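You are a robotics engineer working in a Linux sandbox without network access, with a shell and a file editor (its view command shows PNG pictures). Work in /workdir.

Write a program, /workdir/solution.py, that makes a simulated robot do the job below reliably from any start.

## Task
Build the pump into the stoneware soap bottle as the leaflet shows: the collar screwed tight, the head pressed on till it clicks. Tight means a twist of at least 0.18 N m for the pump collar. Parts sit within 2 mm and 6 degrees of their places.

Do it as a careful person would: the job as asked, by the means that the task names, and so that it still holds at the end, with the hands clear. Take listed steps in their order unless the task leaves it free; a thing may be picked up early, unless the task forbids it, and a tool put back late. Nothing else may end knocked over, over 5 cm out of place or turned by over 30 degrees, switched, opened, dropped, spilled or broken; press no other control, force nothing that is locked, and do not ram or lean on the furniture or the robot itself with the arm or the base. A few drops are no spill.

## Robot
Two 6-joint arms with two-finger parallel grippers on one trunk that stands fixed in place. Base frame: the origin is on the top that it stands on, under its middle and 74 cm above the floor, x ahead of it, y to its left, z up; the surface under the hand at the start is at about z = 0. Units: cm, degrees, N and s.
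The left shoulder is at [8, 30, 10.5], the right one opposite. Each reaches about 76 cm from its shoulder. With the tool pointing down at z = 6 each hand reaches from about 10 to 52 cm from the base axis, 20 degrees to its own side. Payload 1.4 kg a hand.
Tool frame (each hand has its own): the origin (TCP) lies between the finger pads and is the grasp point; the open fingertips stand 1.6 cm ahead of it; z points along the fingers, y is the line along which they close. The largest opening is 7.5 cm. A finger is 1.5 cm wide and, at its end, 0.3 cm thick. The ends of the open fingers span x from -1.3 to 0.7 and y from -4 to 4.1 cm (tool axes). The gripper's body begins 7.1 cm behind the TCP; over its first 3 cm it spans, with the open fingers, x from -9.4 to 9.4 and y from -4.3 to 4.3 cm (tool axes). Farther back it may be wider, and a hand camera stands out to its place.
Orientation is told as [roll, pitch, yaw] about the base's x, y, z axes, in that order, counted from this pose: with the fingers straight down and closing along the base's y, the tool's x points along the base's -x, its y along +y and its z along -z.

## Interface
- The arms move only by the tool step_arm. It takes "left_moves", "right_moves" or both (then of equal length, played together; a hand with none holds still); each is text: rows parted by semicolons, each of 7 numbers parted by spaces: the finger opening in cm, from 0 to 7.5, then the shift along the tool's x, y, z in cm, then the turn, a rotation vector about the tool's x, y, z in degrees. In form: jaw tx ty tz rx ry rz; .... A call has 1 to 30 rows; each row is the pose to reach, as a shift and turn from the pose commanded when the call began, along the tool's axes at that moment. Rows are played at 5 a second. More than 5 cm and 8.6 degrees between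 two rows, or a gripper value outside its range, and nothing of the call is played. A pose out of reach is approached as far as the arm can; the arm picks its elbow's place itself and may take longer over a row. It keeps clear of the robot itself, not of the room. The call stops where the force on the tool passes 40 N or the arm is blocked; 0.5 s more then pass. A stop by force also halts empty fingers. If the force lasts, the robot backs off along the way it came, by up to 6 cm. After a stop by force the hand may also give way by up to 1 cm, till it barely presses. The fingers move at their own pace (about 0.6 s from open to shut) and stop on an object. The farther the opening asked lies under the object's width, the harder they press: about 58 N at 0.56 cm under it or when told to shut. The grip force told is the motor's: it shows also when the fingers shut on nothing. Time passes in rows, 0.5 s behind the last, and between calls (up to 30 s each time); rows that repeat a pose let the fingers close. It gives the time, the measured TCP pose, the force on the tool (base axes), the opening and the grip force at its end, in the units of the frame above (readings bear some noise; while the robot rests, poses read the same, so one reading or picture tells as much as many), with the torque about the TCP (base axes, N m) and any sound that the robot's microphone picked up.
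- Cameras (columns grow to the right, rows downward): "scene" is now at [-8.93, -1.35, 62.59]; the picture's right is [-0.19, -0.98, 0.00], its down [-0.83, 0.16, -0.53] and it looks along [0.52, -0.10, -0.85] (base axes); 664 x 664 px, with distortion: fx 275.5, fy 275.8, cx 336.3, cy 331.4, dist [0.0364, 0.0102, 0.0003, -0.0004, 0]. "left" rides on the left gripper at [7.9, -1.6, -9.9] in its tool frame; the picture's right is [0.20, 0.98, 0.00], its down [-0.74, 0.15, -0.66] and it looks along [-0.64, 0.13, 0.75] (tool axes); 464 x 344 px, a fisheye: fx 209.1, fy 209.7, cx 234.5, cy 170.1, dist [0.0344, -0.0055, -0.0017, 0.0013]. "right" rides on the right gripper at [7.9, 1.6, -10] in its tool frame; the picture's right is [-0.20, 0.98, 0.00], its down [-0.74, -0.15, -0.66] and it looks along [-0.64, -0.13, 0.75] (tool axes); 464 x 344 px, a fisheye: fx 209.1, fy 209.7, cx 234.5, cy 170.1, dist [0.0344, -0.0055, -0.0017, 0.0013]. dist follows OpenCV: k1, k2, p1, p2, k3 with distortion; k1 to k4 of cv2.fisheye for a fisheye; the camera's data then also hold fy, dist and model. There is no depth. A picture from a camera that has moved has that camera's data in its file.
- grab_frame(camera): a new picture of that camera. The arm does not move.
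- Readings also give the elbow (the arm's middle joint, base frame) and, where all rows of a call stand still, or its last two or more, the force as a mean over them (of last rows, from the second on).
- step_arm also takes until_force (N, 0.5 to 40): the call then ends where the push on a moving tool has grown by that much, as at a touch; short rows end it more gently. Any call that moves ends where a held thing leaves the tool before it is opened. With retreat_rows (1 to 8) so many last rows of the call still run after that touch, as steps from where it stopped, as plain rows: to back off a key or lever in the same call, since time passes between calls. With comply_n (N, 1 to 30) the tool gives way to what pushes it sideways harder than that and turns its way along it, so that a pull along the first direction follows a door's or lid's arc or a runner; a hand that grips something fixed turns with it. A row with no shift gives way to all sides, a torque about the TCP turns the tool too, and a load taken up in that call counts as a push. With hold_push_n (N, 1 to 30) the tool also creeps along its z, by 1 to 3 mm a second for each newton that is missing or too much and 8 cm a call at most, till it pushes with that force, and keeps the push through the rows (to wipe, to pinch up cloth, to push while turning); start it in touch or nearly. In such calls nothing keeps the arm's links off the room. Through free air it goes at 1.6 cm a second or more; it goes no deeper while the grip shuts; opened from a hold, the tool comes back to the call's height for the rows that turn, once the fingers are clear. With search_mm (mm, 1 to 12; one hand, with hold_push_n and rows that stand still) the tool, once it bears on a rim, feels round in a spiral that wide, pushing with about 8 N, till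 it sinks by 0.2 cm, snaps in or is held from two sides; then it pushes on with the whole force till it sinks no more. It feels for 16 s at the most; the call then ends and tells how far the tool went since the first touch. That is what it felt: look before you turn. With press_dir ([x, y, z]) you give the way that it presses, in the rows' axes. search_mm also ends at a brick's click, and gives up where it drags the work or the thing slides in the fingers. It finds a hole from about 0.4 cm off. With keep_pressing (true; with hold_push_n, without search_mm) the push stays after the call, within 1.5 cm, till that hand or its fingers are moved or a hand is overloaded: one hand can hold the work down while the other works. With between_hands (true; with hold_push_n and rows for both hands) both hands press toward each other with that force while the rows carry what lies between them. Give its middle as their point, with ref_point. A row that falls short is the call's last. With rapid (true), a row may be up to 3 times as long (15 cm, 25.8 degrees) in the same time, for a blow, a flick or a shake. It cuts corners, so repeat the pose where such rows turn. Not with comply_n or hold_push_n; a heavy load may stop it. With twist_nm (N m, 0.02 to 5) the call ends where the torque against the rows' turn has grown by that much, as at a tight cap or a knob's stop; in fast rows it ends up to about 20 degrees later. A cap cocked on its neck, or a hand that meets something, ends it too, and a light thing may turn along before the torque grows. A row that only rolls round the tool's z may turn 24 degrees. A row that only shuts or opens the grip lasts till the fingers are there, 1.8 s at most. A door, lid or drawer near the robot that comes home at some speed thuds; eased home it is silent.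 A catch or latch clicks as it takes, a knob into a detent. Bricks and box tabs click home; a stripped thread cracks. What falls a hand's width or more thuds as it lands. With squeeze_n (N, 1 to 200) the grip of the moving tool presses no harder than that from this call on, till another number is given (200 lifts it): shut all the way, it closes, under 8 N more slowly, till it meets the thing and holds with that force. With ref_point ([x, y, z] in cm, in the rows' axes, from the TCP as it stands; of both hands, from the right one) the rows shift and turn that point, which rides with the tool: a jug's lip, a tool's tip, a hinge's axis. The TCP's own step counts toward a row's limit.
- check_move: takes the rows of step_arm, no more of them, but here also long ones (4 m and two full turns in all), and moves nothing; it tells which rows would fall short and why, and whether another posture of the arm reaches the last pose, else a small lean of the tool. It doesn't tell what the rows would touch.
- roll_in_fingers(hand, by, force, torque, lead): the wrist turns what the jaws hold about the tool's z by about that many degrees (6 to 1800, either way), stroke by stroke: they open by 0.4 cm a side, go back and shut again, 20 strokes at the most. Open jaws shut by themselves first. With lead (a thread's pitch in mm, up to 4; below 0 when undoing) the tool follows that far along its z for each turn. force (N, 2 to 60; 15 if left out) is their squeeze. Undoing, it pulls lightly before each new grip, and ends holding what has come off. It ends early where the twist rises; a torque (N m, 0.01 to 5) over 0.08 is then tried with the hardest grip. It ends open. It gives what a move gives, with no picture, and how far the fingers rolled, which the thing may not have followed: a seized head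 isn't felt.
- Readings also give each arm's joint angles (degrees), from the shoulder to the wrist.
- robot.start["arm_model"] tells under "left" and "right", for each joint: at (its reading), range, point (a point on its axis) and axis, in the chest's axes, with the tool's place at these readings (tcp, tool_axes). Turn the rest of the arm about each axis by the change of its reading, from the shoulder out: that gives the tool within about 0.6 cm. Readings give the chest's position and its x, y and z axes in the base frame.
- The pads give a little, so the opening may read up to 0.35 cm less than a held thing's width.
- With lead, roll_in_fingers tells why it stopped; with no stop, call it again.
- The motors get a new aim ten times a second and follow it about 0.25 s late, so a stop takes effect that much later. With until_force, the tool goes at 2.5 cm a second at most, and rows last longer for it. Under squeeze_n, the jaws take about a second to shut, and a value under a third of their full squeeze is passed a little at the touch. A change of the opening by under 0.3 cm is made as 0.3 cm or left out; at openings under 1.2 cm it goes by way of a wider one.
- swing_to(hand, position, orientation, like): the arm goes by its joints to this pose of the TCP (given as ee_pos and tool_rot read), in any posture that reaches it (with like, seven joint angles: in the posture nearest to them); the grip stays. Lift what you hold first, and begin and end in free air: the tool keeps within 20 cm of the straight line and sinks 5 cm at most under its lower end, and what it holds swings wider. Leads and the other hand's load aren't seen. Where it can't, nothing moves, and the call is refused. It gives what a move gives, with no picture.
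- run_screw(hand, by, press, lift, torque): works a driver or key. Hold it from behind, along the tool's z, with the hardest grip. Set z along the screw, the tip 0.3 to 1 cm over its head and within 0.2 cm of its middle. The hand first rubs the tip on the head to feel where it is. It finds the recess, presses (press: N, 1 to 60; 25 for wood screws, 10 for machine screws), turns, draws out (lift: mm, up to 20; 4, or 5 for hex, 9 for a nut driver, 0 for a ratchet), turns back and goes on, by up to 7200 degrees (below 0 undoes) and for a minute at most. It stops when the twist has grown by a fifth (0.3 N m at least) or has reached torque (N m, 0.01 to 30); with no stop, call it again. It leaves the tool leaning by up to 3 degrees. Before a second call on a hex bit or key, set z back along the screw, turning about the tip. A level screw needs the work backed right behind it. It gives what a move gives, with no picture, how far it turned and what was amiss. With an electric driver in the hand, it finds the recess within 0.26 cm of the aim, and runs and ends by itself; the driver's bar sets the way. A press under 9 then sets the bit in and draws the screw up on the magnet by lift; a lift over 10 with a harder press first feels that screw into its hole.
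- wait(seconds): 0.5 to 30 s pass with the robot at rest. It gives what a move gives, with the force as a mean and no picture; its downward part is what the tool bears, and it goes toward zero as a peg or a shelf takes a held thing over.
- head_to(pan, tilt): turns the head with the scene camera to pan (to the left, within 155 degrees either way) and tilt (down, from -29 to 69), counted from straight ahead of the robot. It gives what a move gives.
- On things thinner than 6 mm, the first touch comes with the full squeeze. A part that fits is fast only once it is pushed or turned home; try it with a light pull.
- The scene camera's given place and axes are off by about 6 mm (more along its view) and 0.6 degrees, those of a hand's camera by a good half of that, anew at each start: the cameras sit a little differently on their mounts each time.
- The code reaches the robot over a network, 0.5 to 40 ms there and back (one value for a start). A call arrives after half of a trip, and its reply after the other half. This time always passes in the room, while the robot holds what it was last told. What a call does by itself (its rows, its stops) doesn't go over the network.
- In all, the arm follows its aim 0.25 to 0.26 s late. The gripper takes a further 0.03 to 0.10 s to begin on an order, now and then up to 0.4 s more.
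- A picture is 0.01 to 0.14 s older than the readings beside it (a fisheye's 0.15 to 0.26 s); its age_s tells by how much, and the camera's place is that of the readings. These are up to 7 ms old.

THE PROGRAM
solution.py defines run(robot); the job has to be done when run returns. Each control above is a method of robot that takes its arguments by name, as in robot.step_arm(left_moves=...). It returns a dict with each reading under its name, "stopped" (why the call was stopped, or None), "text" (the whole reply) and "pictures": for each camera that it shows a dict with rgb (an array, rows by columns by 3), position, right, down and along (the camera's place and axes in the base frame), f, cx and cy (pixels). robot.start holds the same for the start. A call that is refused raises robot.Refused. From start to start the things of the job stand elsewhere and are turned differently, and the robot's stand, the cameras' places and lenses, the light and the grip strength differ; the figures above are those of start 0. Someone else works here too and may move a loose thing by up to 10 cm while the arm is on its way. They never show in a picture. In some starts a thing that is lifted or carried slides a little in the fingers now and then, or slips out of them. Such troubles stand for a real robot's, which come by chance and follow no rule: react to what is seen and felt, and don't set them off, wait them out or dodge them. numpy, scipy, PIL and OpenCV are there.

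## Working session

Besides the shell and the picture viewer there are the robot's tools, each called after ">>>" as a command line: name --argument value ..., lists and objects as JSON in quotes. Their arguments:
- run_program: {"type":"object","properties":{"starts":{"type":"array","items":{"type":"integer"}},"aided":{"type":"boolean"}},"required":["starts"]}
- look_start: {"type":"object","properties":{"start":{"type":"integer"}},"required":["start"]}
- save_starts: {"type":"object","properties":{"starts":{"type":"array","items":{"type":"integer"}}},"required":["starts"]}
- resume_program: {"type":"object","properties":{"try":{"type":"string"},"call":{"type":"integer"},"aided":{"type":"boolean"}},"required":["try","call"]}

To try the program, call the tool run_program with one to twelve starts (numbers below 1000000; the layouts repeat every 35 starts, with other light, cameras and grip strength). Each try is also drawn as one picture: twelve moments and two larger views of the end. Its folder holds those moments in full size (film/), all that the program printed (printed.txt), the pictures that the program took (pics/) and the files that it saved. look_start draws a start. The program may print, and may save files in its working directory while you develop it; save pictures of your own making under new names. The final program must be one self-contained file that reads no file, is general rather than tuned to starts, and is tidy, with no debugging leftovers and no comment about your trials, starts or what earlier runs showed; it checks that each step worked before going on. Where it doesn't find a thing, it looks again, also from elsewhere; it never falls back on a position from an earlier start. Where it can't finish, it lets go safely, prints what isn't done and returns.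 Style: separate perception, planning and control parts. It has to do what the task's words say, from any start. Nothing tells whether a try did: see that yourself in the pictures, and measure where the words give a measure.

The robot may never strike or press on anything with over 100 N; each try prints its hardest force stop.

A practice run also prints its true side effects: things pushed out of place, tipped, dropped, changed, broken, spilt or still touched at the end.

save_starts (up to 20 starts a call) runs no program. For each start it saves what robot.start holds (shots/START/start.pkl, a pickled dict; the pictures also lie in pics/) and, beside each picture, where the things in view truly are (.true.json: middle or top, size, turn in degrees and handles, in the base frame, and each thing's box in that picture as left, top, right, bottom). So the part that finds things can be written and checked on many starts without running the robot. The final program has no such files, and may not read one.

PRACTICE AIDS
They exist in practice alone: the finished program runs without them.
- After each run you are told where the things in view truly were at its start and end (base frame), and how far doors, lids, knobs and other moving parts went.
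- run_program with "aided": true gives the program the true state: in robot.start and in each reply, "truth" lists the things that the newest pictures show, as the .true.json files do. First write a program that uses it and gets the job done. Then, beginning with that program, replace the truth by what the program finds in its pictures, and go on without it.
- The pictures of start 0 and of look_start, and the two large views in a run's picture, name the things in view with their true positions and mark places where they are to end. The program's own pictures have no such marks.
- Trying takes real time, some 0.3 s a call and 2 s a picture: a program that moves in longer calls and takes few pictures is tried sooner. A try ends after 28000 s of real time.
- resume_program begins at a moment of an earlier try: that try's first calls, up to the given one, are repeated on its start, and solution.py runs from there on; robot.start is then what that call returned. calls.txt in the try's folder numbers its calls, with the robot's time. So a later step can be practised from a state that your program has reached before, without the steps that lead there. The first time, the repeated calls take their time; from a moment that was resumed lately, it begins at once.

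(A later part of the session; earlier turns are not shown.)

```bash
cd /workdir && cat src/36_finder.py
```

```text
# ======================================================================================
# PERCEPTION 3: finding loose things by their colour and silhouette
# ======================================================================================

# A colour is a mean and a deviation of (blueness, greenness, log brightness), counted from the board's.
WHITE = (-0.21, 0.03, 0.08), (0.06, 0.02, 0.35)
GREY = (-0.16, 0.01, -0.3), (0.09, 0.025, 0.5)
BLUE = (0.85, 0.1, -0.8), (0.3, 0.06, 0.4)
BRASS = (-1.0, 0.24, -0.5), (0.35, 0.08, 0.55)
BLACK = (-0.2, 0, -1.6), (0.3, 0.05, 0.45)
BOARD_COLOURS = [((0, 0, 0), (0.035, 0.012, 0.15)), ((0.02, 0, -0.4), (0.06, 0.025, 0.35))]
TABLE_COLOURS = [((0, 0, 0), (0.055, 0.015, 0.13)), ((-0.14, 0.03, -0.4), (0.12, 0.03, 0.3))]
TABLE_TONE = np.array([-0.54, 0.08, 0])
BRINK_COLOUR = (-0.2, 0.03, -0.2), (0.2, 0.03, 0.4)

# tilts: how the thing may lie; discs: its dark holes and even faces, as (height, radius, facing up or down, is a hole)
Looks = namedtuple("Looks", "colour cell tilts discs", defaults=[()])
LOOKS = {BOTTLE: Looks(WHITE, 0.45, [0]), BARREL: Looks(WHITE, 0.2, [87, 180]),
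         COLLAR: Looks(BRASS, 0.18, [0, 25, 90, 180], [(2.93, 0.56, 1, True), (0, 1.5, -1, True)]),
         HEAD: Looks(BRASS, 0.16, [0, 35, 75, 180], [(0, 0.5, -1, True), (2.2, 1.05, 1, False)]),
         PISTON: Looks(BLUE, 0.13, [0, 94, 180]), GASKET: Looks(BLACK, 0.1, [0, 25]),
         BALL: Looks(GREY, 0.1, [0]), SPRING: Looks(GREY, 0.13, [0, 90])}


def tone(rgb):
    red, green, blue = np.moveaxis(np.log(rgb + 8), -1, 0)
    return np.stack([blue - red, green - (red + blue) / 2, (red + green + blue) / 3], -1)


def likelihood(tones, colour):
    mean, deviation = np.array(colour)
    return (1 + (((tones - mean) / deviation) ** 2).sum(-1) / 8) ** -5.5 / deviation.prod()


def skin(kind, spacing):
    """Points just under a thing's surface, about so far apart."""
    axes = [np.arange(low, high, spacing / 2.5) for low, high in zip(kind.shell.min(0) - 0.1, kind.shell.max(0) + 0.1)]
    points = np.stack(np.meshgrid(*axes), -1).reshape(-1, 3)
    depth = -Thing(kind, np.eye(4)).distance(points)
    points = points[(depth > 0.2 * spacing) & (depth < 0.62 * spacing)]
    return points[np.unique((points / spacing).round(), axis=0, return_index=True)[1]].astype(np.float32)


class Window:
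    """A small square of a picture, facing its camera, with each cell's evidence for a kind of thing."""

    def __init__(self, backdrop, kind, middle):
        picture = backdrop.picture
        self.picture, self.eye, self.cell, self.discs = picture, picture.eye, LOOKS[kind].cell, LOOKS[kind].discs
        self.distance = np.linalg.norm(middle - picture.eye)
        self.axes = rot_between(UP, middle - picture.eye)
        self.half = int((1.3 * kind.radius + 1.7) / self.cell)
        steps = np.arange(-self.half, self.half + 1) * self.cell
        points = middle + steps[:, None, None] * self.axes[:, 0] + steps[:, None] * self.axes[:, 1]
        self.evidence = backdrop.evidence(points.reshape(-1, 3), kind)
        self.sharpness = min(1.0, picture.focal[0] / self.distance / 10)
        self.weight = self.sharpness * self.cell ** 2

    def _cells(self, points):
        local = (points - self.eye.astype(np.float32)) @ self.axes.astype(np.float32)
        cells = local[..., :2] * (self.distance / self.cell / local[..., 2:]) + (self.half + 0.5)
        return np.clip(cells, 0, 2 * self.half).astype(int) @ [2 * self.half + 1, 1]

    def silhouettes(self, points):
        """For each set of points, the cells that they cover."""
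        covered = np.zeros((len(points), len(self.evidence)), np.float32)
        covered[np.arange(len(points))[:, None], self._cells(points)] = 1
        return covered

    def _brightness(self, points):
        return tone(self.picture.sample(self.picture.project(points)))[..., 2]

    def scores(self, points, origins, turns):
        """For each way to lie, how well it has its colour in its silhouette and its discs in their places."""
        scores = self.silhouettes(points) @ self.evidence * self.weight
        spokes = CIRCLE[::2] @ turns.transpose(0, 2, 1)
        for height, radius, side, hole in self.discs:
            middles = (origins + height * turns[:, :, 2])[:, None]
            core, inner, rim = (self._brightness(middles + r * spokes) for r in (0.3 * radius, 0.7 * radius, radius + 0.2))
            evidence = self.evidence[self._cells(middles + (radius + 0.2) * hole * spokes)]
            if hole:
                shown = soft(rim - inner - 0.3, 0.25) * (evidence > 0)
            else:
                even = soft(0.06 - np.abs(inner + np.roll(inner, 6, 1) - core - np.roll(core, 6, 1)), 0.03)
                shown = even * soft(np.abs(rim - inner) - 0.08, 0.08) * soft(0.12 - np.abs(inner - core), 0.05)
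            facing = side * (unit(self.eye - middles[:, 0]) * turns[:, :, 2]).sum(1)
            scores += 3 * self.sharpness ** 2 * np.clip(4 * facing - 0.8, 0, 1) * ((shown - 0.35) * (evidence != 0)).mean(1)
        return scores

    def overlap(self, points):
        """How much of one silhouette has the colour, and how much differs, in it and round it."""
        inside = self.silhouettes(points[None])[0]
        size = 2 * int(0.7 / self.cell) + 1
        round_it = cv2.dilate(inside.reshape(2 * self.half + 1, -1), np.ones((size, size))).ravel() - inside
        found, missing = np.maximum(self.evidence, 0), np.maximum(-self.evidence, 0)
        return self.weight * np.array([inside @ found, inside @ missing + round_it @ found, inside.sum()])


def standing_out(tones):
    """How much each cell of a map differs from the median of those round it."""
    levels = np.clip(128 + 80 * (tones - np.median(tones, (0, 1))), 0, 255).astype(np.uint8)
    return np.linalg.norm(levels.astype(np.float32) - cv2.medianBlur(levels, 21), axis=-1) / 80


def local_median(values, mask, width):
    """The median of the masked values round each cell of a map; where there are none, the median of all."""
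    levels = np.linspace(*np.percentile(values[mask], [0.5, 99.5]), 17)
    step = levels[1] - levels[0] + 1e-6
    above = np.clip((values[..., None] - levels) / step + 0.5, 0, 1).astype(np.float32) - 0.5
    votes = cv2.GaussianBlur(above * mask[..., None], (0, 0), width) + 0.03 * above[mask].mean(0)
    crossing = np.clip(votes[..., :-1] / (votes[..., :-1] - votes[..., 1:] + 1e-9), 0, 1)
    return levels[0] + step * crossing.sum(-1)


class Backdrop:
    """The bare board and table as one picture shows them, under its uneven light."""

    LOW, HIGH, SPACING = np.array([-28.0, -38.0]), np.array([24.0, 38.0]), 0.8

    def __init__(self, room, picture, fallback):
        self.room, self.picture = room, picture
        self.points = self.grid(room, self.SPACING, 0)
        self.tones = tone(picture.sample(picture.project(self.points)))
        self.usual = [np.median(self.tones[mask], 0) if mask.sum() > 100 or fallback is None else fallback.usual[i]
                      for i, mask in enumerate(self._bare())]
        gain = np.clip(TABLE_TONE[0] / (self.usual[1] - self.usual[0])[0], 0.7, 1.6)
        self.gain, self.lights = np.array([gain, gain, 1]), {}

    @classmethod
    def grid(cls, room, spacing, height):
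        """Points so high over the board and the table round it."""
        axes = [np.arange(low, high, spacing) for low, high in zip(cls.LOW, cls.HIGH)]
        points = apply(room.board.pose, np.stack(np.meshgrid(*axes, [0], indexing="ij"), -1)[:, :, 0])
        points[..., 2] = room.floor(points) + height
        return points

    def behind(self, points, skip=None):
        """What lies behind points in the picture: is it board, is it table, is it known at all, and where."""
        room, eye, back = self.room, self.picture.eye, inverse(self.room.board.pose)
        rays = points - eye
        hits = [eye + rays * ((z - eye[2]) / np.minimum(rays[:, 2:], -1e-3)) for z in (BOARD_TOP, 0)]
        top, foot = ((np.abs(apply(back, hit)[:, :2]) - BOARD_HALF).max(1) for hit in hits)
        pixel = np.linalg.norm(rays, axis=1) / self.picture.focal[0]
        hit = np.where(top[:, None] < 0, *hits)
        known = self.picture.sees(points, margin=0.015) & (apply(inverse(room.leaflet), hit)[:, 0] < -pixel)
        known &= (np.hypot(hit[:, 0], hit[:, 1]) > 7.5) & (hit[:, 0] > 0) & (np.abs(hit[:, 1]) < 48)
        known &= (hit[:, 0] > 11) | (np.abs(hit[:, 1]) < 18.5)
        for thing in room.obstacles() + self.picture.bottles:
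            if thing.kind is not skip and not isinstance(thing.carrier, Arm):
                known[known] = ~thing.hides(eye, hit[known], 0.1 + np.median(pixel))
        return top < -0.3 - pixel, np.minimum(top, foot) > 0.15 + pixel, known, apply(back, hit)[:, :2]

    def _bare(self):
        """The cells of the grid that show the board, and those that show the table."""
        *surfaces, known, _ = self.behind(self.points.reshape(-1, 3))
        known &= np.linalg.norm(self.points - self.picture.eye, axis=-1).ravel() < 2.3 * self.picture.eye[2]
        return [(known & surface).reshape(self.points.shape[:2]) for surface in surfaces]

    def light(self, places, width):
        """How board and table differ from their usual tone within about width of these places."""
        if width not in self.lights:
            self.lights[width] = [
                np.stack([local_median(self.tones[..., k] - usual[k], mask, width / self.SPACING) for k in range(3)], -1)
                if mask.sum() > 100 else 0 * self.tones for mask, usual in zip(self._bare(), self.usual)]
        cells = np.clip((places - self.LOW) / self.SPACING, 0, np.array(self.tones.shape[:2]) - 1).round().astype(int)
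        return [light[cells[:, 0], cells[:, 1]] * self.gain for light in self.lights[width]]

    def tones_at(self, points):
        return (tone(self.picture.sample(self.picture.project(points))) - self.usual[0]) * self.gain

    def evidence(self, points, kind):
        """For each point: 1 where the picture has a kind's colour, -1 where it shows bare board or table, else 0."""
        tones, table = self.tones_at(points), (self.usual[1] - self.usual[0]) * self.gain
        on_board, on_table, known, places = self.behind(points, kind)
        lights = self.light(places, 2 + kind.radius * (0.6 if kind is BOTTLE else 0.25))
        bare = sum(there * (likelihood(tones - usual - light, lit) + 0.1 * likelihood(tones - usual, lit)
                            + 0.2 * likelihood(tones - usual - light / 2, shaded))
                   for there, usual, light, (lit, shaded)
                   in zip((~on_table, ~on_board), (0, table), lights, (BOARD_COLOURS, TABLE_COLOURS)))
        brink = 20 * likelihood(tones, BRINK_COLOUR) * ~(on_board | on_table)
        light = np.where(on_table[:, None], lights[1], lights[0])
        own = (likelihood(tones, LOOKS[kind].colour) + likelihood(tones - light, LOOKS[kind].colour)) / 2
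        against = 0.5 if kind is SPRING else 1
        return (known * (own / against - bare * against - 0.15) / (own / against + bare + brink + 0.5)).astype(np.float32)


Match = namedtuple("Match", "score fit pose")


def repeats(kind, turns):
    """For each way to lie, how many of those before it are much the same."""
    alike = turns[:, :, 2] @ turns[:, :, 2].T
    if kind is HEAD:
        alike = np.minimum(alike, turns[:, :, 0] @ turns[:, :, 0].T)
    return np.tril((np.abs(alike) if kind is SPRING else alike) > 0.93, -1).sum(1)


class Finder:
    """Finds out where the loose things are and how they lie."""

    def __init__(self, eyes):
        self.eyes, self.room = eyes, eyes.room
        self.skins = {kind: skin(kind, looks.cell * 1.15) for kind, looks in LOOKS.items()}
        self.latest = {}
        self.letdowns = []  # places where the thing now wanted was not got
        self.random = np.random.default_rng(0)

    def backdrop(self, picture):
        if picture.backdrop is None:
            fallback = self.latest.get(picture.camera, self.latest.get("scene"))
            picture.backdrop = self.latest[picture.camera] = Backdrop(self.room, picture, fallback)
        return picture.backdrop

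    def find_leaflet(self, picture):
        """The line where the leaflet stands on the table, behind the board."""
        x, y = np.meshgrid(np.arange(15.5, 30, 0.15), np.arange(-16, 16.1, 1.0))
        points = apply(self.room.board.pose, np.stack([x, y, 0 * x], -1))
        tones = self.backdrop(picture).tones_at(points)
        paper = np.sign(likelihood(tones, GREY) - likelihood(tones - TABLE_TONE, TABLE_COLOURS[0])) * picture.sees(points)
        lines = [(foot, turn, x - foot + y * np.tan(turn * RAD))
                 for foot in np.arange(16.5, 27, 0.15) for turn in np.arange(-12, 12.1, 1.0)]
        foot, turn, _ = max(lines, key=lambda line: (paper * np.sign(line[2]) * (np.abs(line[2]) < 1.2)).sum())
        self.room.leaflet = self.room.board.pose @ pose([foot - 0.4, 0, 0], rot_z(turn) @ rot_y(20))

    def _resting(self, kind, turns, places):
        """A thing so turned, with its centre over these places, lowered on to what is under it:
        its skins, its origins, and by how far its weight misses its support."""
        centre = self.skins[kind].mean(0)
        points = (self.skins[kind] - centre) @ turns.transpose(0, 2, 1).astype(np.float32)
        points[..., :2] += places[:, None].astype(np.float32)
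        gaps = points[..., 2] - self.room.floor(points).astype(np.float32)
        lift = 0.25 * LOOKS[kind].cell - gaps.min(1)
        points[..., 2] += lift[:, None]
        ways = CIRCLE[::3, :2].astype(np.float32)
        props = (points - points.mean(1, keepdims=True))[..., :2] @ ways.T - 5 * np.maximum(gaps + lift[:, None] - 0.15, 0)[..., None]
        return points, np.column_stack([places, lift]) - turns @ centre, np.maximum(-props.max(1).min(1), 0)

    def matches(self, kind, place, pictures):
        """The ways in which a thing could lie near a place, by how well they fill its colour in the pictures."""
        middle = np.r_[place[:2], self.room.floor(place) + (5 if kind is BOTTLE else 1)]
        windows = [Window(self.backdrop(picture), kind, middle) for picture in pictures]
        tilts, seeds = LOOKS[kind].tilts, []
        for tilt, yaw, spin in itertools.product(tilts, range(0, 360, 30), (90, 270)):
            lying = 0 < tilt < 180
            if kind is HEAD and (lying or spin == 90) or spin == 90 and (lying or yaw < 60):
                seeds.append((0, rot_z(yaw) @ rot_y(tilt) @ rot_z(spin), middle[:2]))
        for scatter, keep in ((1, 36), (0.8, 24), (0.7, 16), (0.6, 12), (0.5, 9), (0.35, 7), (0.25, 5), (0.15, 5), (0.1, 5)):
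            noise = self.random.normal(size=(len(seeds), max(16, 150 // len(seeds)), 5)) * scatter
            noise *= self.random.uniform(size=noise.shape) < 0.7
            noise[:, 0] = 0
            twists = noise[..., :3].reshape(-1, 3) * [1, 1, 1.3] * (len(tilts) > 1) * min(14, 35 / kind.radius)
            turns = Rotation.from_rotvec(twists, degrees=True).as_matrix() @ np.repeat([s[1] for s in seeds], noise.shape[1], 0)
            places = np.repeat([s[2] for s in seeds], noise.shape[1], 0) + noise[..., 3:].reshape(-1, 2) * (0.5 + kind.radius / 8)
            points, origins, toppling = self._resting(kind, turns, places)
            scores = sum(window.scores(points, origins, turns) for window in windows)
            unlikely = 0.25 * np.tanh(2 * toppling) + (kind is GASKET) * (turns[:, 2, 2] < 0.75)
            scores = (scores - np.abs(scores) * unlikely).reshape(noise.shape[:2])
            best = scores.argmax(1) + np.arange(len(seeds)) * noise.shape[1]
            best = best[np.argsort(-scores.max(1))]
            best = best[np.argsort(repeats(kind, turns[best]), kind="stable")][:keep]
            seeds = [(scores.flat[i], turns[i], places[i]) for i in best]
        return [Match(scores.flat[i], self._fit(windows, points[i]), pose(origins[i], turns[i])) for i in best]

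    @staticmethod
    def _fit(windows, points):
        found, wrong, whole = sum(window.overlap(points) for window in windows)
        return found / (found + wrong + 0.15 * whole)

    def _credit(self, points):
        """Less than 1 near places that have been a letdown."""
        return 0.75 ** sum(np.linalg.norm((points - place)[..., :2], axis=-1) < 1.8 for place in self.letdowns)

    def _places(self, kind, pictures, near):
        """The likeliest places for a thing, anywhere or near one point, each with the pictures that show it best."""
        spacing = 0.8 if kind is BOTTLE else 0.35
        points = Backdrop.grid(self.room, spacing, {BOTTLE: 4.5, GASKET: 0.2}.get(kind, 0.8))
        total, weights = np.zeros((2, *points.shape[:2]))
        shares = []
        for picture in pictures:
            evidence = self.backdrop(picture).evidence(points.reshape(-1, 3), kind).reshape(total.shape)
            sharp = picture.focal[0] * picture.eye[2] / ((points - picture.eye) ** 2).sum(-1)
            total += evidence * sharp
            weights += np.abs(evidence) * sharp
            shares.append(cv2.blur(np.abs(evidence) * sharp, (7, 7)))
        mean = np.maximum(total / (weights + 1.5), 0).astype(np.float32)
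        mean = cv2.GaussianBlur(mean, (0, 0), min(kind.radius / 2.2, 2.2 if kind is BOTTLE else 1.5) / spacing)
        mean *= self._credit(points) if near is None else np.linalg.norm((points - near)[..., :2], axis=-1) < kind.radius + 0.8
        for _ in range(3 if near is None else 1):
            peak = np.unravel_index(mean.argmax(), mean.shape)
            if mean[peak] < 0.03:
                return
            best = np.argsort([-share[peak] for share in shares])[:3]
            yield points[peak], [pictures[i] for i in best if shares[i][peak] > 0.5]
            mean[np.linalg.norm((points - points[peak])[..., :2], axis=-1) < max(2, kind.radius)] = 0

    def newcomers(self, kind, picture, earlier):
        """The places where something has turned up since an earlier picture of the same view, the plainest first."""
        points = Backdrop.grid(self.room, 0.2, 0.4)
        now, before = (tone(each.sample(picture.project(points))).astype(np.float32) for each in (picture, earlier))
        known = self.backdrop(picture).behind(points.reshape(-1, 3), kind)[2].reshape(points.shape[:2]) & earlier.sees(points)
        signs = np.minimum(standing_out(now), standing_out(now - before))
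        signs = cv2.GaussianBlur(np.clip(signs - 0.06, 0, 0.3) * known, (0, 0), 2.5) * self._credit(points) ** 3
        for _ in range(4):
            peak = np.unravel_index(signs.argmax(), signs.shape)
            note("newcomer", kind.name, points[peak], signs[peak])
            if signs[peak] > 0.025:
                yield points[peak]
            signs[np.linalg.norm((points - points[peak])[..., :2], axis=-1) < 3.5] = 0

    def find(self, kind, pictures, least=0.33, near=None):
        """Looks for a thing in these pictures; tells whether a match at least so good was found."""
        best = Match(0, 0, None)
        rival = {COLLAR: HEAD, HEAD: COLLAR}.get(kind)
        for place, views in self._places(kind, pictures, near):
            match = self.matches(kind, place, views)[0] if views else best
            match = match._replace(fit=match.fit * (self._credit(place) if near is None else 1))
            if match.fit > max(least, best.fit):
                if rival is None or rival.name in self.room.things or self.matches(rival, place, views)[0].score < match.score:
                    best = match
            if best.fit > 0.6:
                break
        note("found", kind.name, best)
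        if best.pose is not None:
            self.room.things.setdefault(kind.name, Thing(kind, best.pose)).pose = best.pose
        return best.pose is not None

    def _skin(self, thing):
        return apply(thing.pose, self.skins[thing.kind]).astype(np.float32)

    def fill(self, thing, pictures):
        """How much of a thing's silhouette has its colour, and how much of it was seen at all."""
        points = self._skin(thing)
        windows = [Window(self.backdrop(picture), thing.kind, points.mean(0)) for picture in pictures]
        evidence = np.concatenate([window.evidence[window.silhouettes(points[None])[0] > 0] for window in windows])
        return np.maximum(evidence, 0).sum() / (np.abs(evidence).sum() + 1), np.abs(evidence).mean()

    @staticmethod
    def _glitters(ball, picture):
        """Whether the ball's place has the speckled grey of mirroring steel."""
        tones = tone(picture.sample(picture.project(facing_grid(picture, ball.position, [1, 0.1, 0], 6))))
        speckle = np.abs(tones[..., 2] - cv2.GaussianBlur(tones[..., 2], (0, 0), 2.5))
        return np.median(speckle) > 0.04 and np.percentile(tones[..., 0], 15) > -0.22

    def is_there(self, thing, picture):
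        fill, seen = self.fill(thing, [picture])
        note("fill", thing.kind.name, fill, seen)
        return fill > 0.4 or seen < 0.25 or (self._glitters(thing, picture) if thing.kind is BALL else thing.support > 0.6)

    def _hover(self, kind, at):
        """How far a thing would be over the board or the table."""
        shell = apply(at, kind.shell)
        return (shell[:, 2] - self.room.floor(shell)).min()

    def is_perched(self, thing):
        return self._hover(thing.kind, thing.pose) > 0.6

    def _ground(self, thing):
        """Has a thing rest on what is under it, squarely if it nearly does; sets its covariance for a fit."""
        kind, middle = thing.kind, apply(thing.pose, thing.kind.middle)
        lying = kind in (SPRING, COLLAR) and abs(thing.axis[2]) < 0.7
        axis = thing.axis * ([1, 1, 0] if lying else UP)
        square = turned(thing.pose, rot_between(thing.axis, axis), middle)
        square = shifted(square, -UP * self._hover(kind, square))
        foot = apply(square, kind.shell)
        foot = foot[foot[:, 2] < foot[:, 2].min() + 0.05]
        if (angle_between(thing.axis, axis) < (25 if kind in (SPRING, PISTON) else 7)
                and np.mean(foot[:, 2] - self.room.floor(foot) < 0.06) > 0.6):
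            thing.pose, doubt = square, spread([0.15, 0.15, 0.03], [0.7, 0.7, 5])
        else:
            thing.pose = shifted(thing.pose, -UP * self._hover(kind, thing.pose))
            doubt = spread([0.15, 0.15, 0.08], min(6, 14 / kind.radius))
        lever = np.hstack([np.eye(6, 3), twists_about(np.eye(3), middle[None], thing.position)])
        thing.cov = lever @ doubt @ lever.T

    def _outlined(self, thing, at, pictures):
        """A copy of a thing, fitted to its edges from this pose; and from some beside it, if it lies at a slant."""
        trials, middle = [], apply(at, thing.kind.middle)
        for way in (0 * UP, *CIRCLE[::6]):
            trial, views = Thing(thing.kind, turned(at, rot(8 * way), middle)), [copy.copy(picture) for picture in pictures]
            for reaches in ((5, 3, 2), (3, 2))[:2 * (thing.kind is not BALL)]:
                self._ground(trial)
                fit([trial], views, reaches, self.room.obstacles([thing]))
            trials.append(trial)
            if not is_outlined(thing.kind) or abs(trial.axis[2]) > 0.999 or trial.support > 0.7:
                break
        return max(trials, key=lambda trial: trial.support)

    def confirm(self, thing, pictures):
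        """Finds out from close pictures how exactly a thing lies. Tells whether that is beyond
        doubt; None if the thing is not there."""
        if self.is_perched(thing):
            thing.cov = spread([0.15, 0.15, 0.04], 1.5)
            return thing.carrier is not None or self.refine(thing, pictures[-1]) or None
        matches = self.matches(thing.kind, self._skin(thing).mean(0), pictures)
        if matches[0].fit < 0.3:
            return None
        tried = []
        for match, repeated in zip(matches, repeats(thing.kind, np.array([match.pose[:3, :3] for match in matches]))):
            if repeated or match.score < 0.8 * matches[0].score:
                continue
            trial = self._outlined(thing, match.pose, pictures)
            tried.append((3 * match.score / matches[0].score + trial.support, trial))
            note("rival", thing.kind.name, match, trial)
        tried.sort(key=lambda pair: -pair[0])
        thing.pose = tried[0][1].pose
        self._ground(thing)
        standing = abs(thing.axis[2]) > 0.999
        if thing.kind is not BALL:
            self.eyes.measure([thing], pictures, (3, 2, 2))
        clear = len(tried) == 1 or tried[0][0] > tried[1][0] + 0.2 / len(pictures)
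        doubtful = thing.kind is BALL or thing.kind in (COLLAR, HEAD) and thing.support < 0.5
        return clear and len(pictures) > int(not standing) + int(doubtful)

    def refine(self, thing, picture):
        """A last look at a thing whose pose is known well; tells whether it is still there."""
        if thing.kind is not BALL:
            thing.cov = thing.cov + spread(0.04, 0.3)
            self.eyes.measure([thing], [picture], (4, 3, 2))
        return self.is_there(thing, picture)

    def is_inside(self, kind, picture):
        """Whether a picture from above shows the ball or the spring in the barrel. The empty throat
        is black; the ball shows grey inside a black ring, which the spring then covers."""
        bottle = self.room.things["bottle"].pose

        def brightness(middle, radius, share=50):
            return np.percentile(picture.sample(picture.project(apply(bottle, middle + radius * CIRCLE))).mean(-1), share)

        core = brightness(UP * 7.6, 0.25)
        ring = min(brightness(np.array([x, y, 7.6]), radius, 65) for radius in (0.58, 0.63, 0.68)
                   for x, y in itertools.product(np.arange(-0.2, 0.21, 0.05), repeat=2))
        note("inside", kind, ring / core, core / brightness(UP * 11.79, 0.95))
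        return core > 0.15 * brightness(UP * 11.79, 0.95) if kind is BALL else ring > core

    def lodged_spring(self, picture):
        """The pose of a spring that leans out of the barrel and so darkens its rim, seen from above; or None."""
        mouth = apply(self.room.things["barrel"].pose, UP * 10.79)
        rim = picture.sample(picture.project(mouth + 0.95 * CIRCLE)).mean(-1)
        dark = (rim < 0.7 * np.median(rim)) & picture.sees(mouth + 0.95 * CIRCLE, 0.03)
        lean = unit(dark @ CIRCLE)
        return pose(mouth - 0.12 * UP - 0.36 * lean, rot_between(UP, UP + 0.87 * lean)) if dark.sum() > 2 else None

    def askew(self, part, upright, mouth, pictures):
        """The pose of a part that has tipped about a mouth from this upright pose, and stuck there; or None.
        A gasket may also hang on the rim, with its foot on the bottle's shoulder."""
        best = None
        guesses = [turned(upright, rot(way * tilt), mouth) for tilt, way in itertools.product((15, 30, 45), CIRCLE[::3])]
        if part.kind is GASKET:
            guesses += [pose(mouth + 1.1 * way - 0.26 * UP, rot_between(UP, UP + 2 * way)) for way in CIRCLE[::2]]
        for guess in guesses:
            trial = Thing(part.kind, guess, spread(0.25, 7))
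            fit([trial], [copy.copy(picture) for picture in pictures], (10, 4, 2), self.room.obstacles([part]))
            if trial.points > 60 and (best is None or trial.support > best.support):
                best = trial
        note("askew", best and best.support)
        return best.pose if best and best.support > 0.55 else None

    def _outlined_bottle(self, picture, doubt, reaches):
        """A copy of the bottle, fitted to its edges in a picture."""
        bottle = self.room.things["bottle"]
        trial = Thing(BOTTLE, pose([*bottle.position[:2], self.room.floor(bottle.position)]), spread([doubt, doubt, 0.01], 0.1))
        fit([trial], [copy.copy(picture)], reaches, self.room.obstacles([bottle]))
        trial.support *= trial.points > 25
        return trial

    def find_bottle(self, picture, least=0.4):
        """Looks for the bottle all over a picture; tells whether that much of its outline was found."""
        if not self.find(BOTTLE, [picture]):
            return False
        trial = self._outlined_bottle(picture, 0.7, (8, 3, 2))
        self.room.things["bottle"].pose = trial.pose
        return trial.support > least

    def bottle_has_moved(self):
        """Looks at the bottle with the scene camera, and follows it if someone has moved it."""
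        bottle, picture = self.room.things["bottle"], self.eyes.look("scene")
        before, support = bottle.pose, self._outlined_bottle(picture, 0.15, (2, 2)).support
        if (support < 0.6 and self.find_bottle(picture, max(0.55, support + 0.15))
                and np.linalg.norm(bottle.position - before[:3, 3]) > 1.3):
            return True
        bottle.pose = before
        return False
```

```bash
cd /workdir && cat src/40_planning.py src/42_survey.py; sed -n 75,302p src/44_grasps.py
```

```text
# ======================================================================================
# PLANNING 1: what is in the way, routes round it, and places to look from
# ======================================================================================


class Room:
    """All that is known to stand on the table."""

    FLOOR_ALLOWANCE = 0.3  # the fingers may come this much nearer to what things rest on

    def __init__(self, board):
        self.board = board
        self.fixtures = [Thing(kind, board.pose @ pose([*at, BOARD_TOP]), spread(0, 0)) for kind, at in FIXTURES]
        self.things = {}
        self.built, self.steadied = ["bottle"], None
        self.leaflet = board.pose @ pose([17.5, 0, 0], rot_y(20))

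    def expect_on_peg(self, kind):
        self.things[kind.name] = Thing(kind, pose(apply(self.board.pose, PEG_SEATS[kind])))

    def obstacles(self, skip=()):
        return [thing for thing in (*self.fixtures, *self.things.values()) if thing not in skip]

    def floor(self, points):
        """Height of the board or the table under these points."""
        return BOARD_TOP * (np.abs(apply(inverse(self.board.pose), points)[..., :2]) < BOARD_HALF).all(-1)

    def clearance(self, spheres, skip=()):
        centres, radii = spheres[:, :3], spheres[:, 3]
        gaps = np.minimum(centres[:, 2], self.board.distance(centres)) + self.FLOOR_ALLOWANCE * (radii < 1.5)
        gaps = np.minimum(gaps, -apply(inverse(self.leaflet), centres)[:, 0])
        gaps = np.minimum(gaps, np.hypot(centres[:, 0], centres[:, 1]) - 5.5)
        gaps = np.minimum(gaps, np.maximum(47 - np.abs(centres[:, 1]), centres[:, 2] - 28))
        foot = np.hypot(centres[:, 0] - 6, np.abs(centres[:, 1]) - 30)
        gaps = np.minimum(gaps, np.maximum(foot - 7.5, centres[:, 2] - 15))
        least = (gaps - radii).min()
        for thing in self.obstacles(skip):
            middle = apply(thing.pose, thing.kind.middle)
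            near = np.linalg.norm(centres - middle, axis=1) - radii - thing.kind.radius < min(least, 4)
            if near.any():
                least = min(least, (thing.distance(centres[near]) - radii[near]).min())
        return min(least, 4)


def spheres_apart(a, b):
    return (cdist(a[:, :3], b[:, :3]) - a[:, 3:] - b[:, 3]).min()


class Planner:
    """Finds postures and routes. Joint angles here are true ones, not readings."""

    def __init__(self, room, arms):
        self.room, self.arms = room, arms
        self.random = np.random.default_rng(0)

    def margin(self, hand, q):
        """Degrees to the nearest end of a joint's range."""
        return -99.0 if q is None else joint_margin(q - self.arms[hand].calibration.values[12:18])

    def joints(self, hand, tool, margin=2.0):
        q = backward(hand, inverse(self.arms[hand].base) @ tool)
        return q if self.margin(hand, q) >= margin else None

    def clearance(self, hand, q, gap=None, skip=(), others=None, loaded=True):
        """The least distance of an arm from anything; others are figures in place of the other arm."""
        arm = self.arms[hand]
        figure = arm.figure(q, gap, loaded)
        least = min(self.room.clearance(figure.spheres, (arm.held, *skip)),
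                    spheres_apart(figure.spheres[:-len(figure.links)], figure.upper_arm[:-1]))
        for other in [self.arms[OTHER[hand]].standing] if others is None else others:
            if least > 0:
                least = min(least, spheres_apart(figure.spheres, np.vstack([other.spheres, other.upper_arm])) - 0.8)
        return least

    def crowding(self, hand, q):
        """A cost for coming near anything with more than the fingertips."""
        arm = self.arms[hand]
        spheres = Figure(hand, arm.base, q, 3).spheres
        return max(0, 1.8 - self.room.clearance(spheres[spheres[:, 3] > 0.7], [arm.held]))

    def route(self, hand, goal, need=2.0):
        """Joint angles to pass on the way to goal, or None. Near its ends a route may be as tight as they are."""
        start = self.arms[hand].angles

        def lowest(q):
            spheres = self.arms[hand].figure(q).spheres
            return (spheres[:, 2] - spheres[:, 3]).min()

        ends = np.array([start, goal])
        tight = np.array([min(self.clearance(hand, end), need) - 0.25 for end in ends])
        low = np.array([lowest(end) - 0.5 for end in ends])

        def roomy(q):
            away = sweep(q - ends)
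            return (lowest(q) >= min(3.2 * need, *(low + 0.12 * away))
                    and self.clearance(hand, q) >= min(need, *(tight + 0.06 * away)))

        def open_way(a, b):
            shares = np.linspace(0, 1, int(sweep(b - a) / 2.0) + 3)[1:-1]
            return all(roomy(a + share * (b - a)) for share in self.random.permutation(shares))

        if open_way(start, goal):
            return [goal]
        trees = [[start]], [[goal]]
        for attempt in range(400):
            share = np.clip(self.random.uniform(-0.3, 1.3), 0, 1)
            scatter = self.random.uniform(0.2, 1) * min(28, 7 + attempt / 5)
            via = start + (goal - start) * share + scatter * (self.random.normal(size=6) - [0, 0.8, 0.8, 0, 0, 0])
            if self.margin(hand, via) < 3 or via[2] < STRETCHED or not roomy(via):
                continue
            ways = []
            for tree in trees:
                near = [tree[0], *sorted(tree[1:], key=lambda way: np.abs(way[-1] - via).sum())[:2]]
                way = next((way + [via] for way in near if open_way(way[-1], via)), None)
                if way:
                    tree.append(way)
                    ways.append(way)
            if len(ways) == 2:
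                return ways[0][1:] + ways[1][-2::-1]
        return None

    def _posture_looking(self, hand, eye, target):
        """A random posture with the camera at eye and the target in the free part of its picture."""
        mount = self.arms[hand].calibration.mount
        ray = mount[:3, :3] @ rot_y(self.random.uniform(-28, 28)) @ rot_x(self.random.uniform(8, 28)) @ UP
        sight = unit(target - eye)
        turn = rot(sight * self.random.uniform(-180, 180)) @ rot_between(ray, sight)
        return self.joints(hand, pose(eye - turn @ mount[:3, 3], turn), 4)

    def lookouts(self, hand, target, distances, elevations, need=1.5, count=25, tries=1500, avoid=None):
        """Up to count postures, each with its camera's place, that look at a target. They keep
        clear of the other arm: as it stands, or else in all the figures given."""
        found = []
        for _ in range(tries):
            way = rot_z(self.random.uniform(-180, 180)) @ rot_y(-self.random.uniform(*elevations))
            eye = target + way[:, 0] * self.random.uniform(*distances)
            q = self._posture_looking(hand, eye, target)
            if q is not None and q[2] > STRETCHED and self.clearance(hand, q, others=avoid) >= need:
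                found.append((q, eye))
                if len(found) == count:
                    break
        return found

    def view(self, hand, q, points, screens=()):
        """Which points the camera of a hand in this posture would show."""
        figure = self.arms[hand].figure(q)
        camera = figure.tool @ self.arms[hand].calibration.mount
        rays = unit(apply(inverse(camera), points))
        seen = (np.abs(rays[:, 1]) < 0.66) & (rays[:, 2] > 0.55)
        for screen in (figure, *screens):
            seen &= ~screen.hides(camera[:3, 3], points)
        return seen

    def post(self, hand, mouth, tall, figures, berth):
        """A posture from which a hand watches, from the side, how the other one (in these figures)
        brings a part that tall to the mouth; or None. If it can, it keeps berth away from that one."""
        worker = self.arms[OTHER[hand]]
        ring = mouth + np.array([rot_z(turn)[:, 0] * 0.9 + UP * z for turn in range(0, 360, 45)
                                 for z in (-0.5, 0, 0.6, 0.6 * tall)])
        own = unit(((figures[-1].tool @ worker.calibration.mount)[:3, 3] - mouth) * [1, 1, 0])

        def worth(spot):
            q, eye = spot
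            sight, spheres = unit(eye - mouth), self.arms[hand].figure(q).spheres
            apart = min(spheres_apart(spheres, figure.spheres) for figure in figures)
            return ((0.2 + abs(np.cross(own, sight)[2])) * (1 - sight[2] ** 2) / max(11, np.linalg.norm(eye - mouth))
                    * self.view(hand, q, ring, figures[-1:]).mean() ** 3 * min(1, apart / berth) ** 4
                    / (1 + sweep(q - self.arms[hand].angles) / 400))

        spots = self.lookouts(hand, mouth + UP * tall / 4, (9 + tall / 2, 15 + tall / 2), (10, 45), 2.2, 30, 2500, figures)
        spots += self.lookouts(hand, mouth + UP * tall / 4, (15, 26), (10, 60), 2.2, 31 - len(spots), 1500, figures)
        return max(spots, key=worth)[0] if spots else None

    @staticmethod
    def rest(hand):
        return backward(hand, pose([27, 31 * SIDE[hand], 19], tool_axes(-12 * SIDE[hand], 22)))


def survey_postures(planner, hand, count):
    """Postures from which a hand's camera shows its side of the table from several directions."""
    room, arm = planner.room, planner.arms[hand]
    grid = np.stack(np.meshgrid(np.arange(-22, 18, 3.0), SIDE[hand] * np.arange(-8, 29, 3.0), [1.5]), -1)
    spots = apply(room.board.pose, grid.reshape(-1, 3))
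    options = []
    for _ in range(10):
        for spot in planner.random.permutation(spots)[:14]:
            for q, eye in planner.lookouts(hand, spot, (19, 28), (45, 85), need=3.5, count=1, tries=25):
                figure = arm.figure(q, 1.0)
                if figure.tool[2, 3] < 9:
                    continue
                rays = (spots - eye) @ (figure.tool @ arm.calibration.mount)[:3, :3]
                seen = (np.abs(unit(rays)[:, 1]) < 0.66) & (unit(rays)[:, 2] > 0.55) & ~figure.hides(eye, spots)
                for thing in room.obstacles():
                    seen &= ~thing.hides(eye, spots + UP)
                options.append((q, seen * np.minimum(1, (eye[2] * 24 / (rays ** 2).sum(1))), unit(eye - spots)))
        if len(options) > 70:
            break
    chosen, covered = [], np.zeros(len(spots))

    def gain(option):
        novelty = np.min([np.ones(len(spots))] + [np.maximum(np.linalg.norm(option[2] - old[2], axis=1) / 0.5,
                                                             old[1] == 0) for old in chosen], axis=0)
        return option[1] * novelty

    while options and len(chosen) < count:
        best = options.pop(int(np.argmax([gain(option) @ np.exp(-covered) for option in options])))
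        covered += gain(best)
        chosen.append(best)
    order = [arm.angles]
    while chosen:
        order.append(chosen.pop(int(np.argmin([np.abs(option[0] - order[-1]).max() for option in chosen])))[0])
    return order[1:]
    SPINS, LEANS = np.arange(0, 360, 15), np.arange(-120, 121, 7.5)

    def __init__(self, planner):
        self.planner, self.room, self.arms = planner, planner.room, planner.arms

    def strain(self, hand, tools, gap, skip=(), need=0.35):
        """How awkward the worst of these poses is; infinite if one can't be taken."""
        postures = [self.planner.joints(hand, tool, 3) for tool in tools]
        if any(q is None for q in postures):
            return np.inf
        worst = 0
        for q in postures:
            room = self.planner.clearance(hand, q, gap, skip, others=(), loaded=False)
            if room < need:
                return np.inf
            worst = max(worst, max(0, 12 - self.planner.margin(hand, q)) / 6 + max(0, -42 - q[2]) / 8
                        + 4 * max(0, need + 0.35 - room) + self.planner.crowding(hand, q))
        return worst

    @staticmethod
    def fits(hand, kind, pinch, hold):
        """Whether the fingers can shut on a part without meeting it anywhere else."""
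        part, give = Thing(kind, inverse(hold)), 0.22 * bool(pinch.aside)

        def room(gap):
            spheres = gripper_spheres(hand, gap)
            return (part.distance(spheres[:, :3]) - spheres[:, 3]).min() + give

        return apply(part.pose, pinch.point)[2] < 1.55 and room(pinch.width) > -0.06 and room(pinch.width + 1.2) > 0.25

    def taking(self, hand, thing, pinch, hold, cost, need):
        """The way to take a part with this hold, or None. For lack of room a grip from the part's side
        may be a shallower one, and a grip from its end may be off the middle of the pads."""
        endwise = abs(hold[2, 2])
        shifts = [(0, 0, 0)] + [(0, 0, -0.22)] * int(endwise < 0.5) + [(0.38, 0, 0), (-0.38, 0, 0)] * int(endwise > 0.85 and need < 0.1)
        ways = (self._taking(hand, thing, pinch, hold @ pose(shift), cost + any(shift), need) for shift in shifts)
        return next(filter(None, ways), None)

    def _taking(self, hand, thing, pinch, hold, cost, need):
        tool = thing.pose @ hold
        if tool[2, 2] > -0.4 or self.planner.joints(hand, tool, 3) is None or not self.fits(hand, thing.kind, pinch, hold):
            return None
        shut = gripper_spheres(hand, pinch.width - 0.3)
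        if (self.room.things["bottle"].distance(apply(tool, shut[:, :3]) - 0.3 * UP) < shut[:, 3]).any():
            return None  # the fingers could catch the bottle's neck along with the part
        top = apply(thing.pose, thing.kind.shell)[:, 2].max()
        rise = max(2.2, top - apply(tool, PAD_CORNERS)[:, 2].min() + 1.2)
        cost += abs(tool[2, 1]) * 4 + angle_between(tool[:3, 2], -UP) / 90
        for spare, narrow in ((1.3, 0), (0.8, 1.0)):
            opening = pinch.width + spare
            spheres = gripper_spheres(hand, opening)
            if (thing.distance(apply(shifted(tool, UP * 0.25 * rise), spheres[:, :3])) - spheres[:, 3]).min() < 0.1:
                continue
            strain = self.strain(hand, [shifted(tool, UP * rise * share) for share in (0, 0.4, 1)], opening, [thing], need)
            for hover in rise + np.arange(0, 5, 1.5) if strain < np.inf else ():
                if self.strain(hand, [shifted(tool, UP * hover)], opening, need=0.5) < np.inf:
                    return Way(cost + strain + narrow, hand, pinch, hold, opening, hover)
        return None

    def fitting(self, hand, step, hold):
        """The least strain of bringing a part held thus into the bottle, and the part's turn for it."""
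        foot = self.room.things["bottle"].position
        heights = step.release + 0.7, step.gates[0][0] + 1.5
        return min((self.strain(hand, [pose(foot + UP * z, rot_z(spin)) @ hold for z in heights],
                                step.pinch.width + 1, [self.room.things[step.name]]), spin)
                   for spin in self.SPINS - heading(-hold[:3, 1]) + 90)

    def _fittings(self, hand, step, pinch):
        return {lean: self.fitting(hand, step, pinch.hold(0, lean))[0] if abs(lean) <= 90 else np.inf
                for lean in self.LEANS}

    def way(self, step, thing):
        """The best way to take a loose part, with less room to spare if it has to be; or None.
        Either end of a lying spring may count as its top."""
        lies = [thing.pose]
        if thing.kind is SPRING and abs(thing.axis[2]) < 0.5:
            lies.append(thing.pose @ pose(2 * SPRING.middle, rot_x(180)))
        for need, detour in ((0.35, np.inf), (0.08, np.inf), (0.35, 20), (-0.15, 20)):
            options = []
            for lie in lies:
                thing.pose = lie
                options.append((self._way(step, thing, need, detour), lie))
            way, thing.pose = min(options, key=lambda option: option[0].cost if option[0] else np.inf)
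            if way:
                return way
        return None

    def _way(self, step, thing, need, detour):
        """Straight into the bottle if it can be, else by a handover, or at the cost of a detour by another spot."""
        best = None
        for pinch in step.pinches:
            for hand in SIDE:
                for (lean, strain), spin in itertools.product(self._fittings(hand, step, pinch).items(), self.SPINS):
                    way = strain < np.inf and self.taking(hand, thing, pinch, pinch.hold(spin, lean), strain, need)
                    if way and (best is None or way.cost < best.cost):
                        best = way
            if best and best.cost < 5.5:
                return best
        others = [(step.spare, 3), *[(pinch, 6) for pinch in step.pinches], *[(SPOUT_PINCH, 5)] * (step.kind is HEAD)]
        spares = [self.taking(hand, thing, pinch, pinch.hold(spin, lean), cost, need)
                  for hand, (pinch, cost), lean, spin in itertools.product(SIDE, others, self.LEANS, self.SPINS)]
        for way in sorted(filter(None, spares), key=lambda way: way.cost)[:12]:
            if best and best.cost < way.cost:
                break
            plan = self.handover(step, way.hand, way.pinch, way.hold)
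            further = plan.cost if plan else detour
            if way.cost + further < (best.cost if best else np.inf):
                best = way._replace(cost=way.cost + further)
                if further < 2.5:
                    break
        return best

    def handover(self, step, giver, grip, hold):
        """How the other hand can take a part over in the air, by its other end or its other wall; or None."""
        pinches = [pinch for pinch in (step.pinch, step.spare) if pinch is not grip or pinch.aside]
        return next(filter(None, (self._handover(step, giver, grip, hold, pinch) for pinch in pinches)), None)

    def _handover(self, step, giver, grip, hold, pinch):
        taker = OTHER[giver]
        fittings = dict.fromkeys(self.LEANS, 0) if pinch is step.spare else self._fittings(taker, step, pinch)

        def gripper(hand, tool, gap):
            spheres = gripper_spheres(hand, gap)
            return np.column_stack([apply(tool, spheres[:, :3]), 1.25 * spheres[:, 3]])

        giving, options = np.vstack([gripper(giver, hold, grip.width + gap) for gap in (0, 0.8)]), []
        for lean, spin in itertools.product(self.LEANS, self.SPINS):
            new = pinch.hold(spin, lean)
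            if fittings[lean] < np.inf and self.fits(taker, step.kind, pinch, new):
                apart = min(spheres_apart(giving, gripper(taker, new, pinch.width + gap)) for gap in (0, 1.2))
                if apart > 0.15 and spheres_apart(giving, gripper(taker, backed(new, 4), pinch.width + 1.2)) > 1.1:
                    options.append((fittings[lean] + 6 * max(0, 0.55 - apart), new))
        options, best, random = sorted(options, key=lambda option: option[0])[:40], None, self.planner.random
        held = [self.room.things[step.name]]
        for _ in range(2500 if options else 0):
            axes = tool_axes(random.uniform(0, 360), random.uniform(0, 100)) @ rot_z(random.uniform(0, 360))
            tool = pose(random.uniform([20, -14, 10], [40, 14, 24]), axes)
            if self.planner.joints(giver, tool, 8) is None:
                continue
            place, giving = tool @ inverse(hold), None
            for cost, new in (options[i] for i in random.permutation(len(options))[:12]):
                cost += tool[2, 3] / 25
                if best and cost > best.cost or self.planner.joints(taker, place @ new, 8) is None:
                    continue
                giving = self.strain(giver, [tool, backed(tool, 4)], grip.width, held, 3) if giving is None else giving
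                cost += giving + self.strain(taker, [place @ new, backed(place @ new, 4)], pinch.width + 1, held, 3)
                if cost < (best.cost if best else np.inf) and self._arms_apart({giver: tool, taker: place @ new}):
                    best = Handover(cost, pinch, new, place)
            if best and best.cost < options[0][0] + 0.9:
                break
        return best

    def _arms_apart(self, tools):
        a, b = (self.arms[hand].figure(self.planner.joints(hand, tool)) for hand, tool in tools.items())
        return min(spheres_apart(a.links, b.spheres), spheres_apart(b.links, a.spheres)) > 2.5

    def setting_down(self, hand, thing):
        """The tool's pose that has a held part on a free spot of the board, upright if it can stand."""
        random, best = self.planner.random, (np.inf, None)
        for attempt in range(600):
            lie = rot_y(90) @ rot_z(random.uniform(0, 360)) if thing.kind is BARREL or attempt > 300 else np.eye(3)
            at = pose(apply(self.room.board.pose, random.uniform(-1, 1, 3) * [9, 15, 0]), rot_z(random.uniform(0, 360)) @ lie)
            tool = at @ inverse(thing.seat)
            points = np.vstack([apply(at, thing.kind.shell), apply(tool, PAD_CORNERS)])
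            lift = UP * (BOARD_TOP + 0.1 - points[:, 2].min())
            if min(other.distance(points + lift).min() for other in self.room.obstacles([thing])) > 3:
                cost = self.strain(hand, [shifted(tool, lift + UP * z) for z in (0, 4)], self.arms[hand].gap + 1, [thing], 0.3)
                best = min(best, (cost, shifted(tool, lift)), key=lambda option: option[0])
            if best[0] < 1.5 + attempt / 60:
                break
        return best[1]

    def _collar_grips(self, hand, step, lean):
        """For each direction from which a hand can grip the collar: the strain and the joint angles."""
        collar, table = self.room.things[step.name], {}
        for spin in self.SPINS:
            tool = pose(collar.position) @ step.pinch.hold(spin, lean)
            low = shifted(tool, UP * (COLLAR_TIGHT - apply(inverse(self.room.things["bottle"].pose), collar.position)[2]))
            strain = self.strain(hand, [low, backed(tool, 4)], step.pinch.width + 1.3, need=0.3)
            if strain < np.inf:
                table[spin] = strain, self.planner.joints(hand, tool, -5)
        return table

    def _strokes(self, hand, step, lean, longest):
        table = self._collar_grips(hand, step, lean)
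        for spin, (worst, here) in table.items():
            for angle in range(15, longest + 1, 15):
                strain, there = table.get((spin - angle) % 360, (np.inf, here + 99))
                if np.abs(there - here).max() > 40:
                    break
                worst, here = max(worst, strain), there
                yield Strokes(worst + 2 * longest / angle, hand, lean, spin, angle)

    def spinning(self, step):
        """The best way to run the collar down from above, in long strokes; or None."""
        plans = [plan for hand in SIDE for lean in self.LEANS[abs(self.LEANS) < 50]
                 for plan in self._strokes(hand, step, lean, 120)]
        return min(plans, key=lambda plan: plan.cost + abs(plan.lean) / 15, default=None)

    def tightening(self, step):
        """Short strokes for one hand, and the pose in which the other holds the bottle against them; or None."""
        foot, collar = self.room.things["bottle"].position, self.room.things[step.name].position
        best = np.inf, None
        for hand, holder in OTHER.items():
            holds = []
            for height, lean, spin in itertools.product((5.5, 7.0), np.arange(-85, 86, 10), self.SPINS):
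                axes = tool_axes(spin, lean)
                tool = pose(foot + UP * height - axes @ PAD, axes)
                strain = self.strain(holder, [tool, backed(tool, 5)], 7.5, need=0.45)
                if strain < np.inf:
                    spheres = self.arms[holder].figure(self.planner.joints(holder, tool), 7.0).spheres
                    holds.append((strain, tool, spheres[spheres[:, 3] > 0.3]))
            holds.sort(key=lambda hold: hold[0])
            plans = [plan for lean in np.arange(-80, 81, 10) for plan in self._strokes(hand, step, lean, 30)]
            for plan in sorted(plans):
                if not holds or plan.cost + holds[0][0] > best[0]:
                    break
                tools = [pose(collar) @ step.pinch.hold(plan.spin - turn, plan.lean) for turn in (0, plan.angle)]
                swept = np.vstack([self.arms[hand].figure(self.planner.joints(hand, tool, -5), 5).spheres
                                   for tool in (*tools, *[backed(tool, 4) for tool in tools])])
                for strain, tool, spheres in holds:
                    if plan.cost + strain > best[0]:
                        break
                    apart = spheres_apart(swept, spheres)
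                    cost = plan.cost + strain + 2 * max(0, 2.2 - apart)
                    if apart > 1.2 and cost < best[0]:
                        best = cost, (plan, tool)
        return best[1]
```

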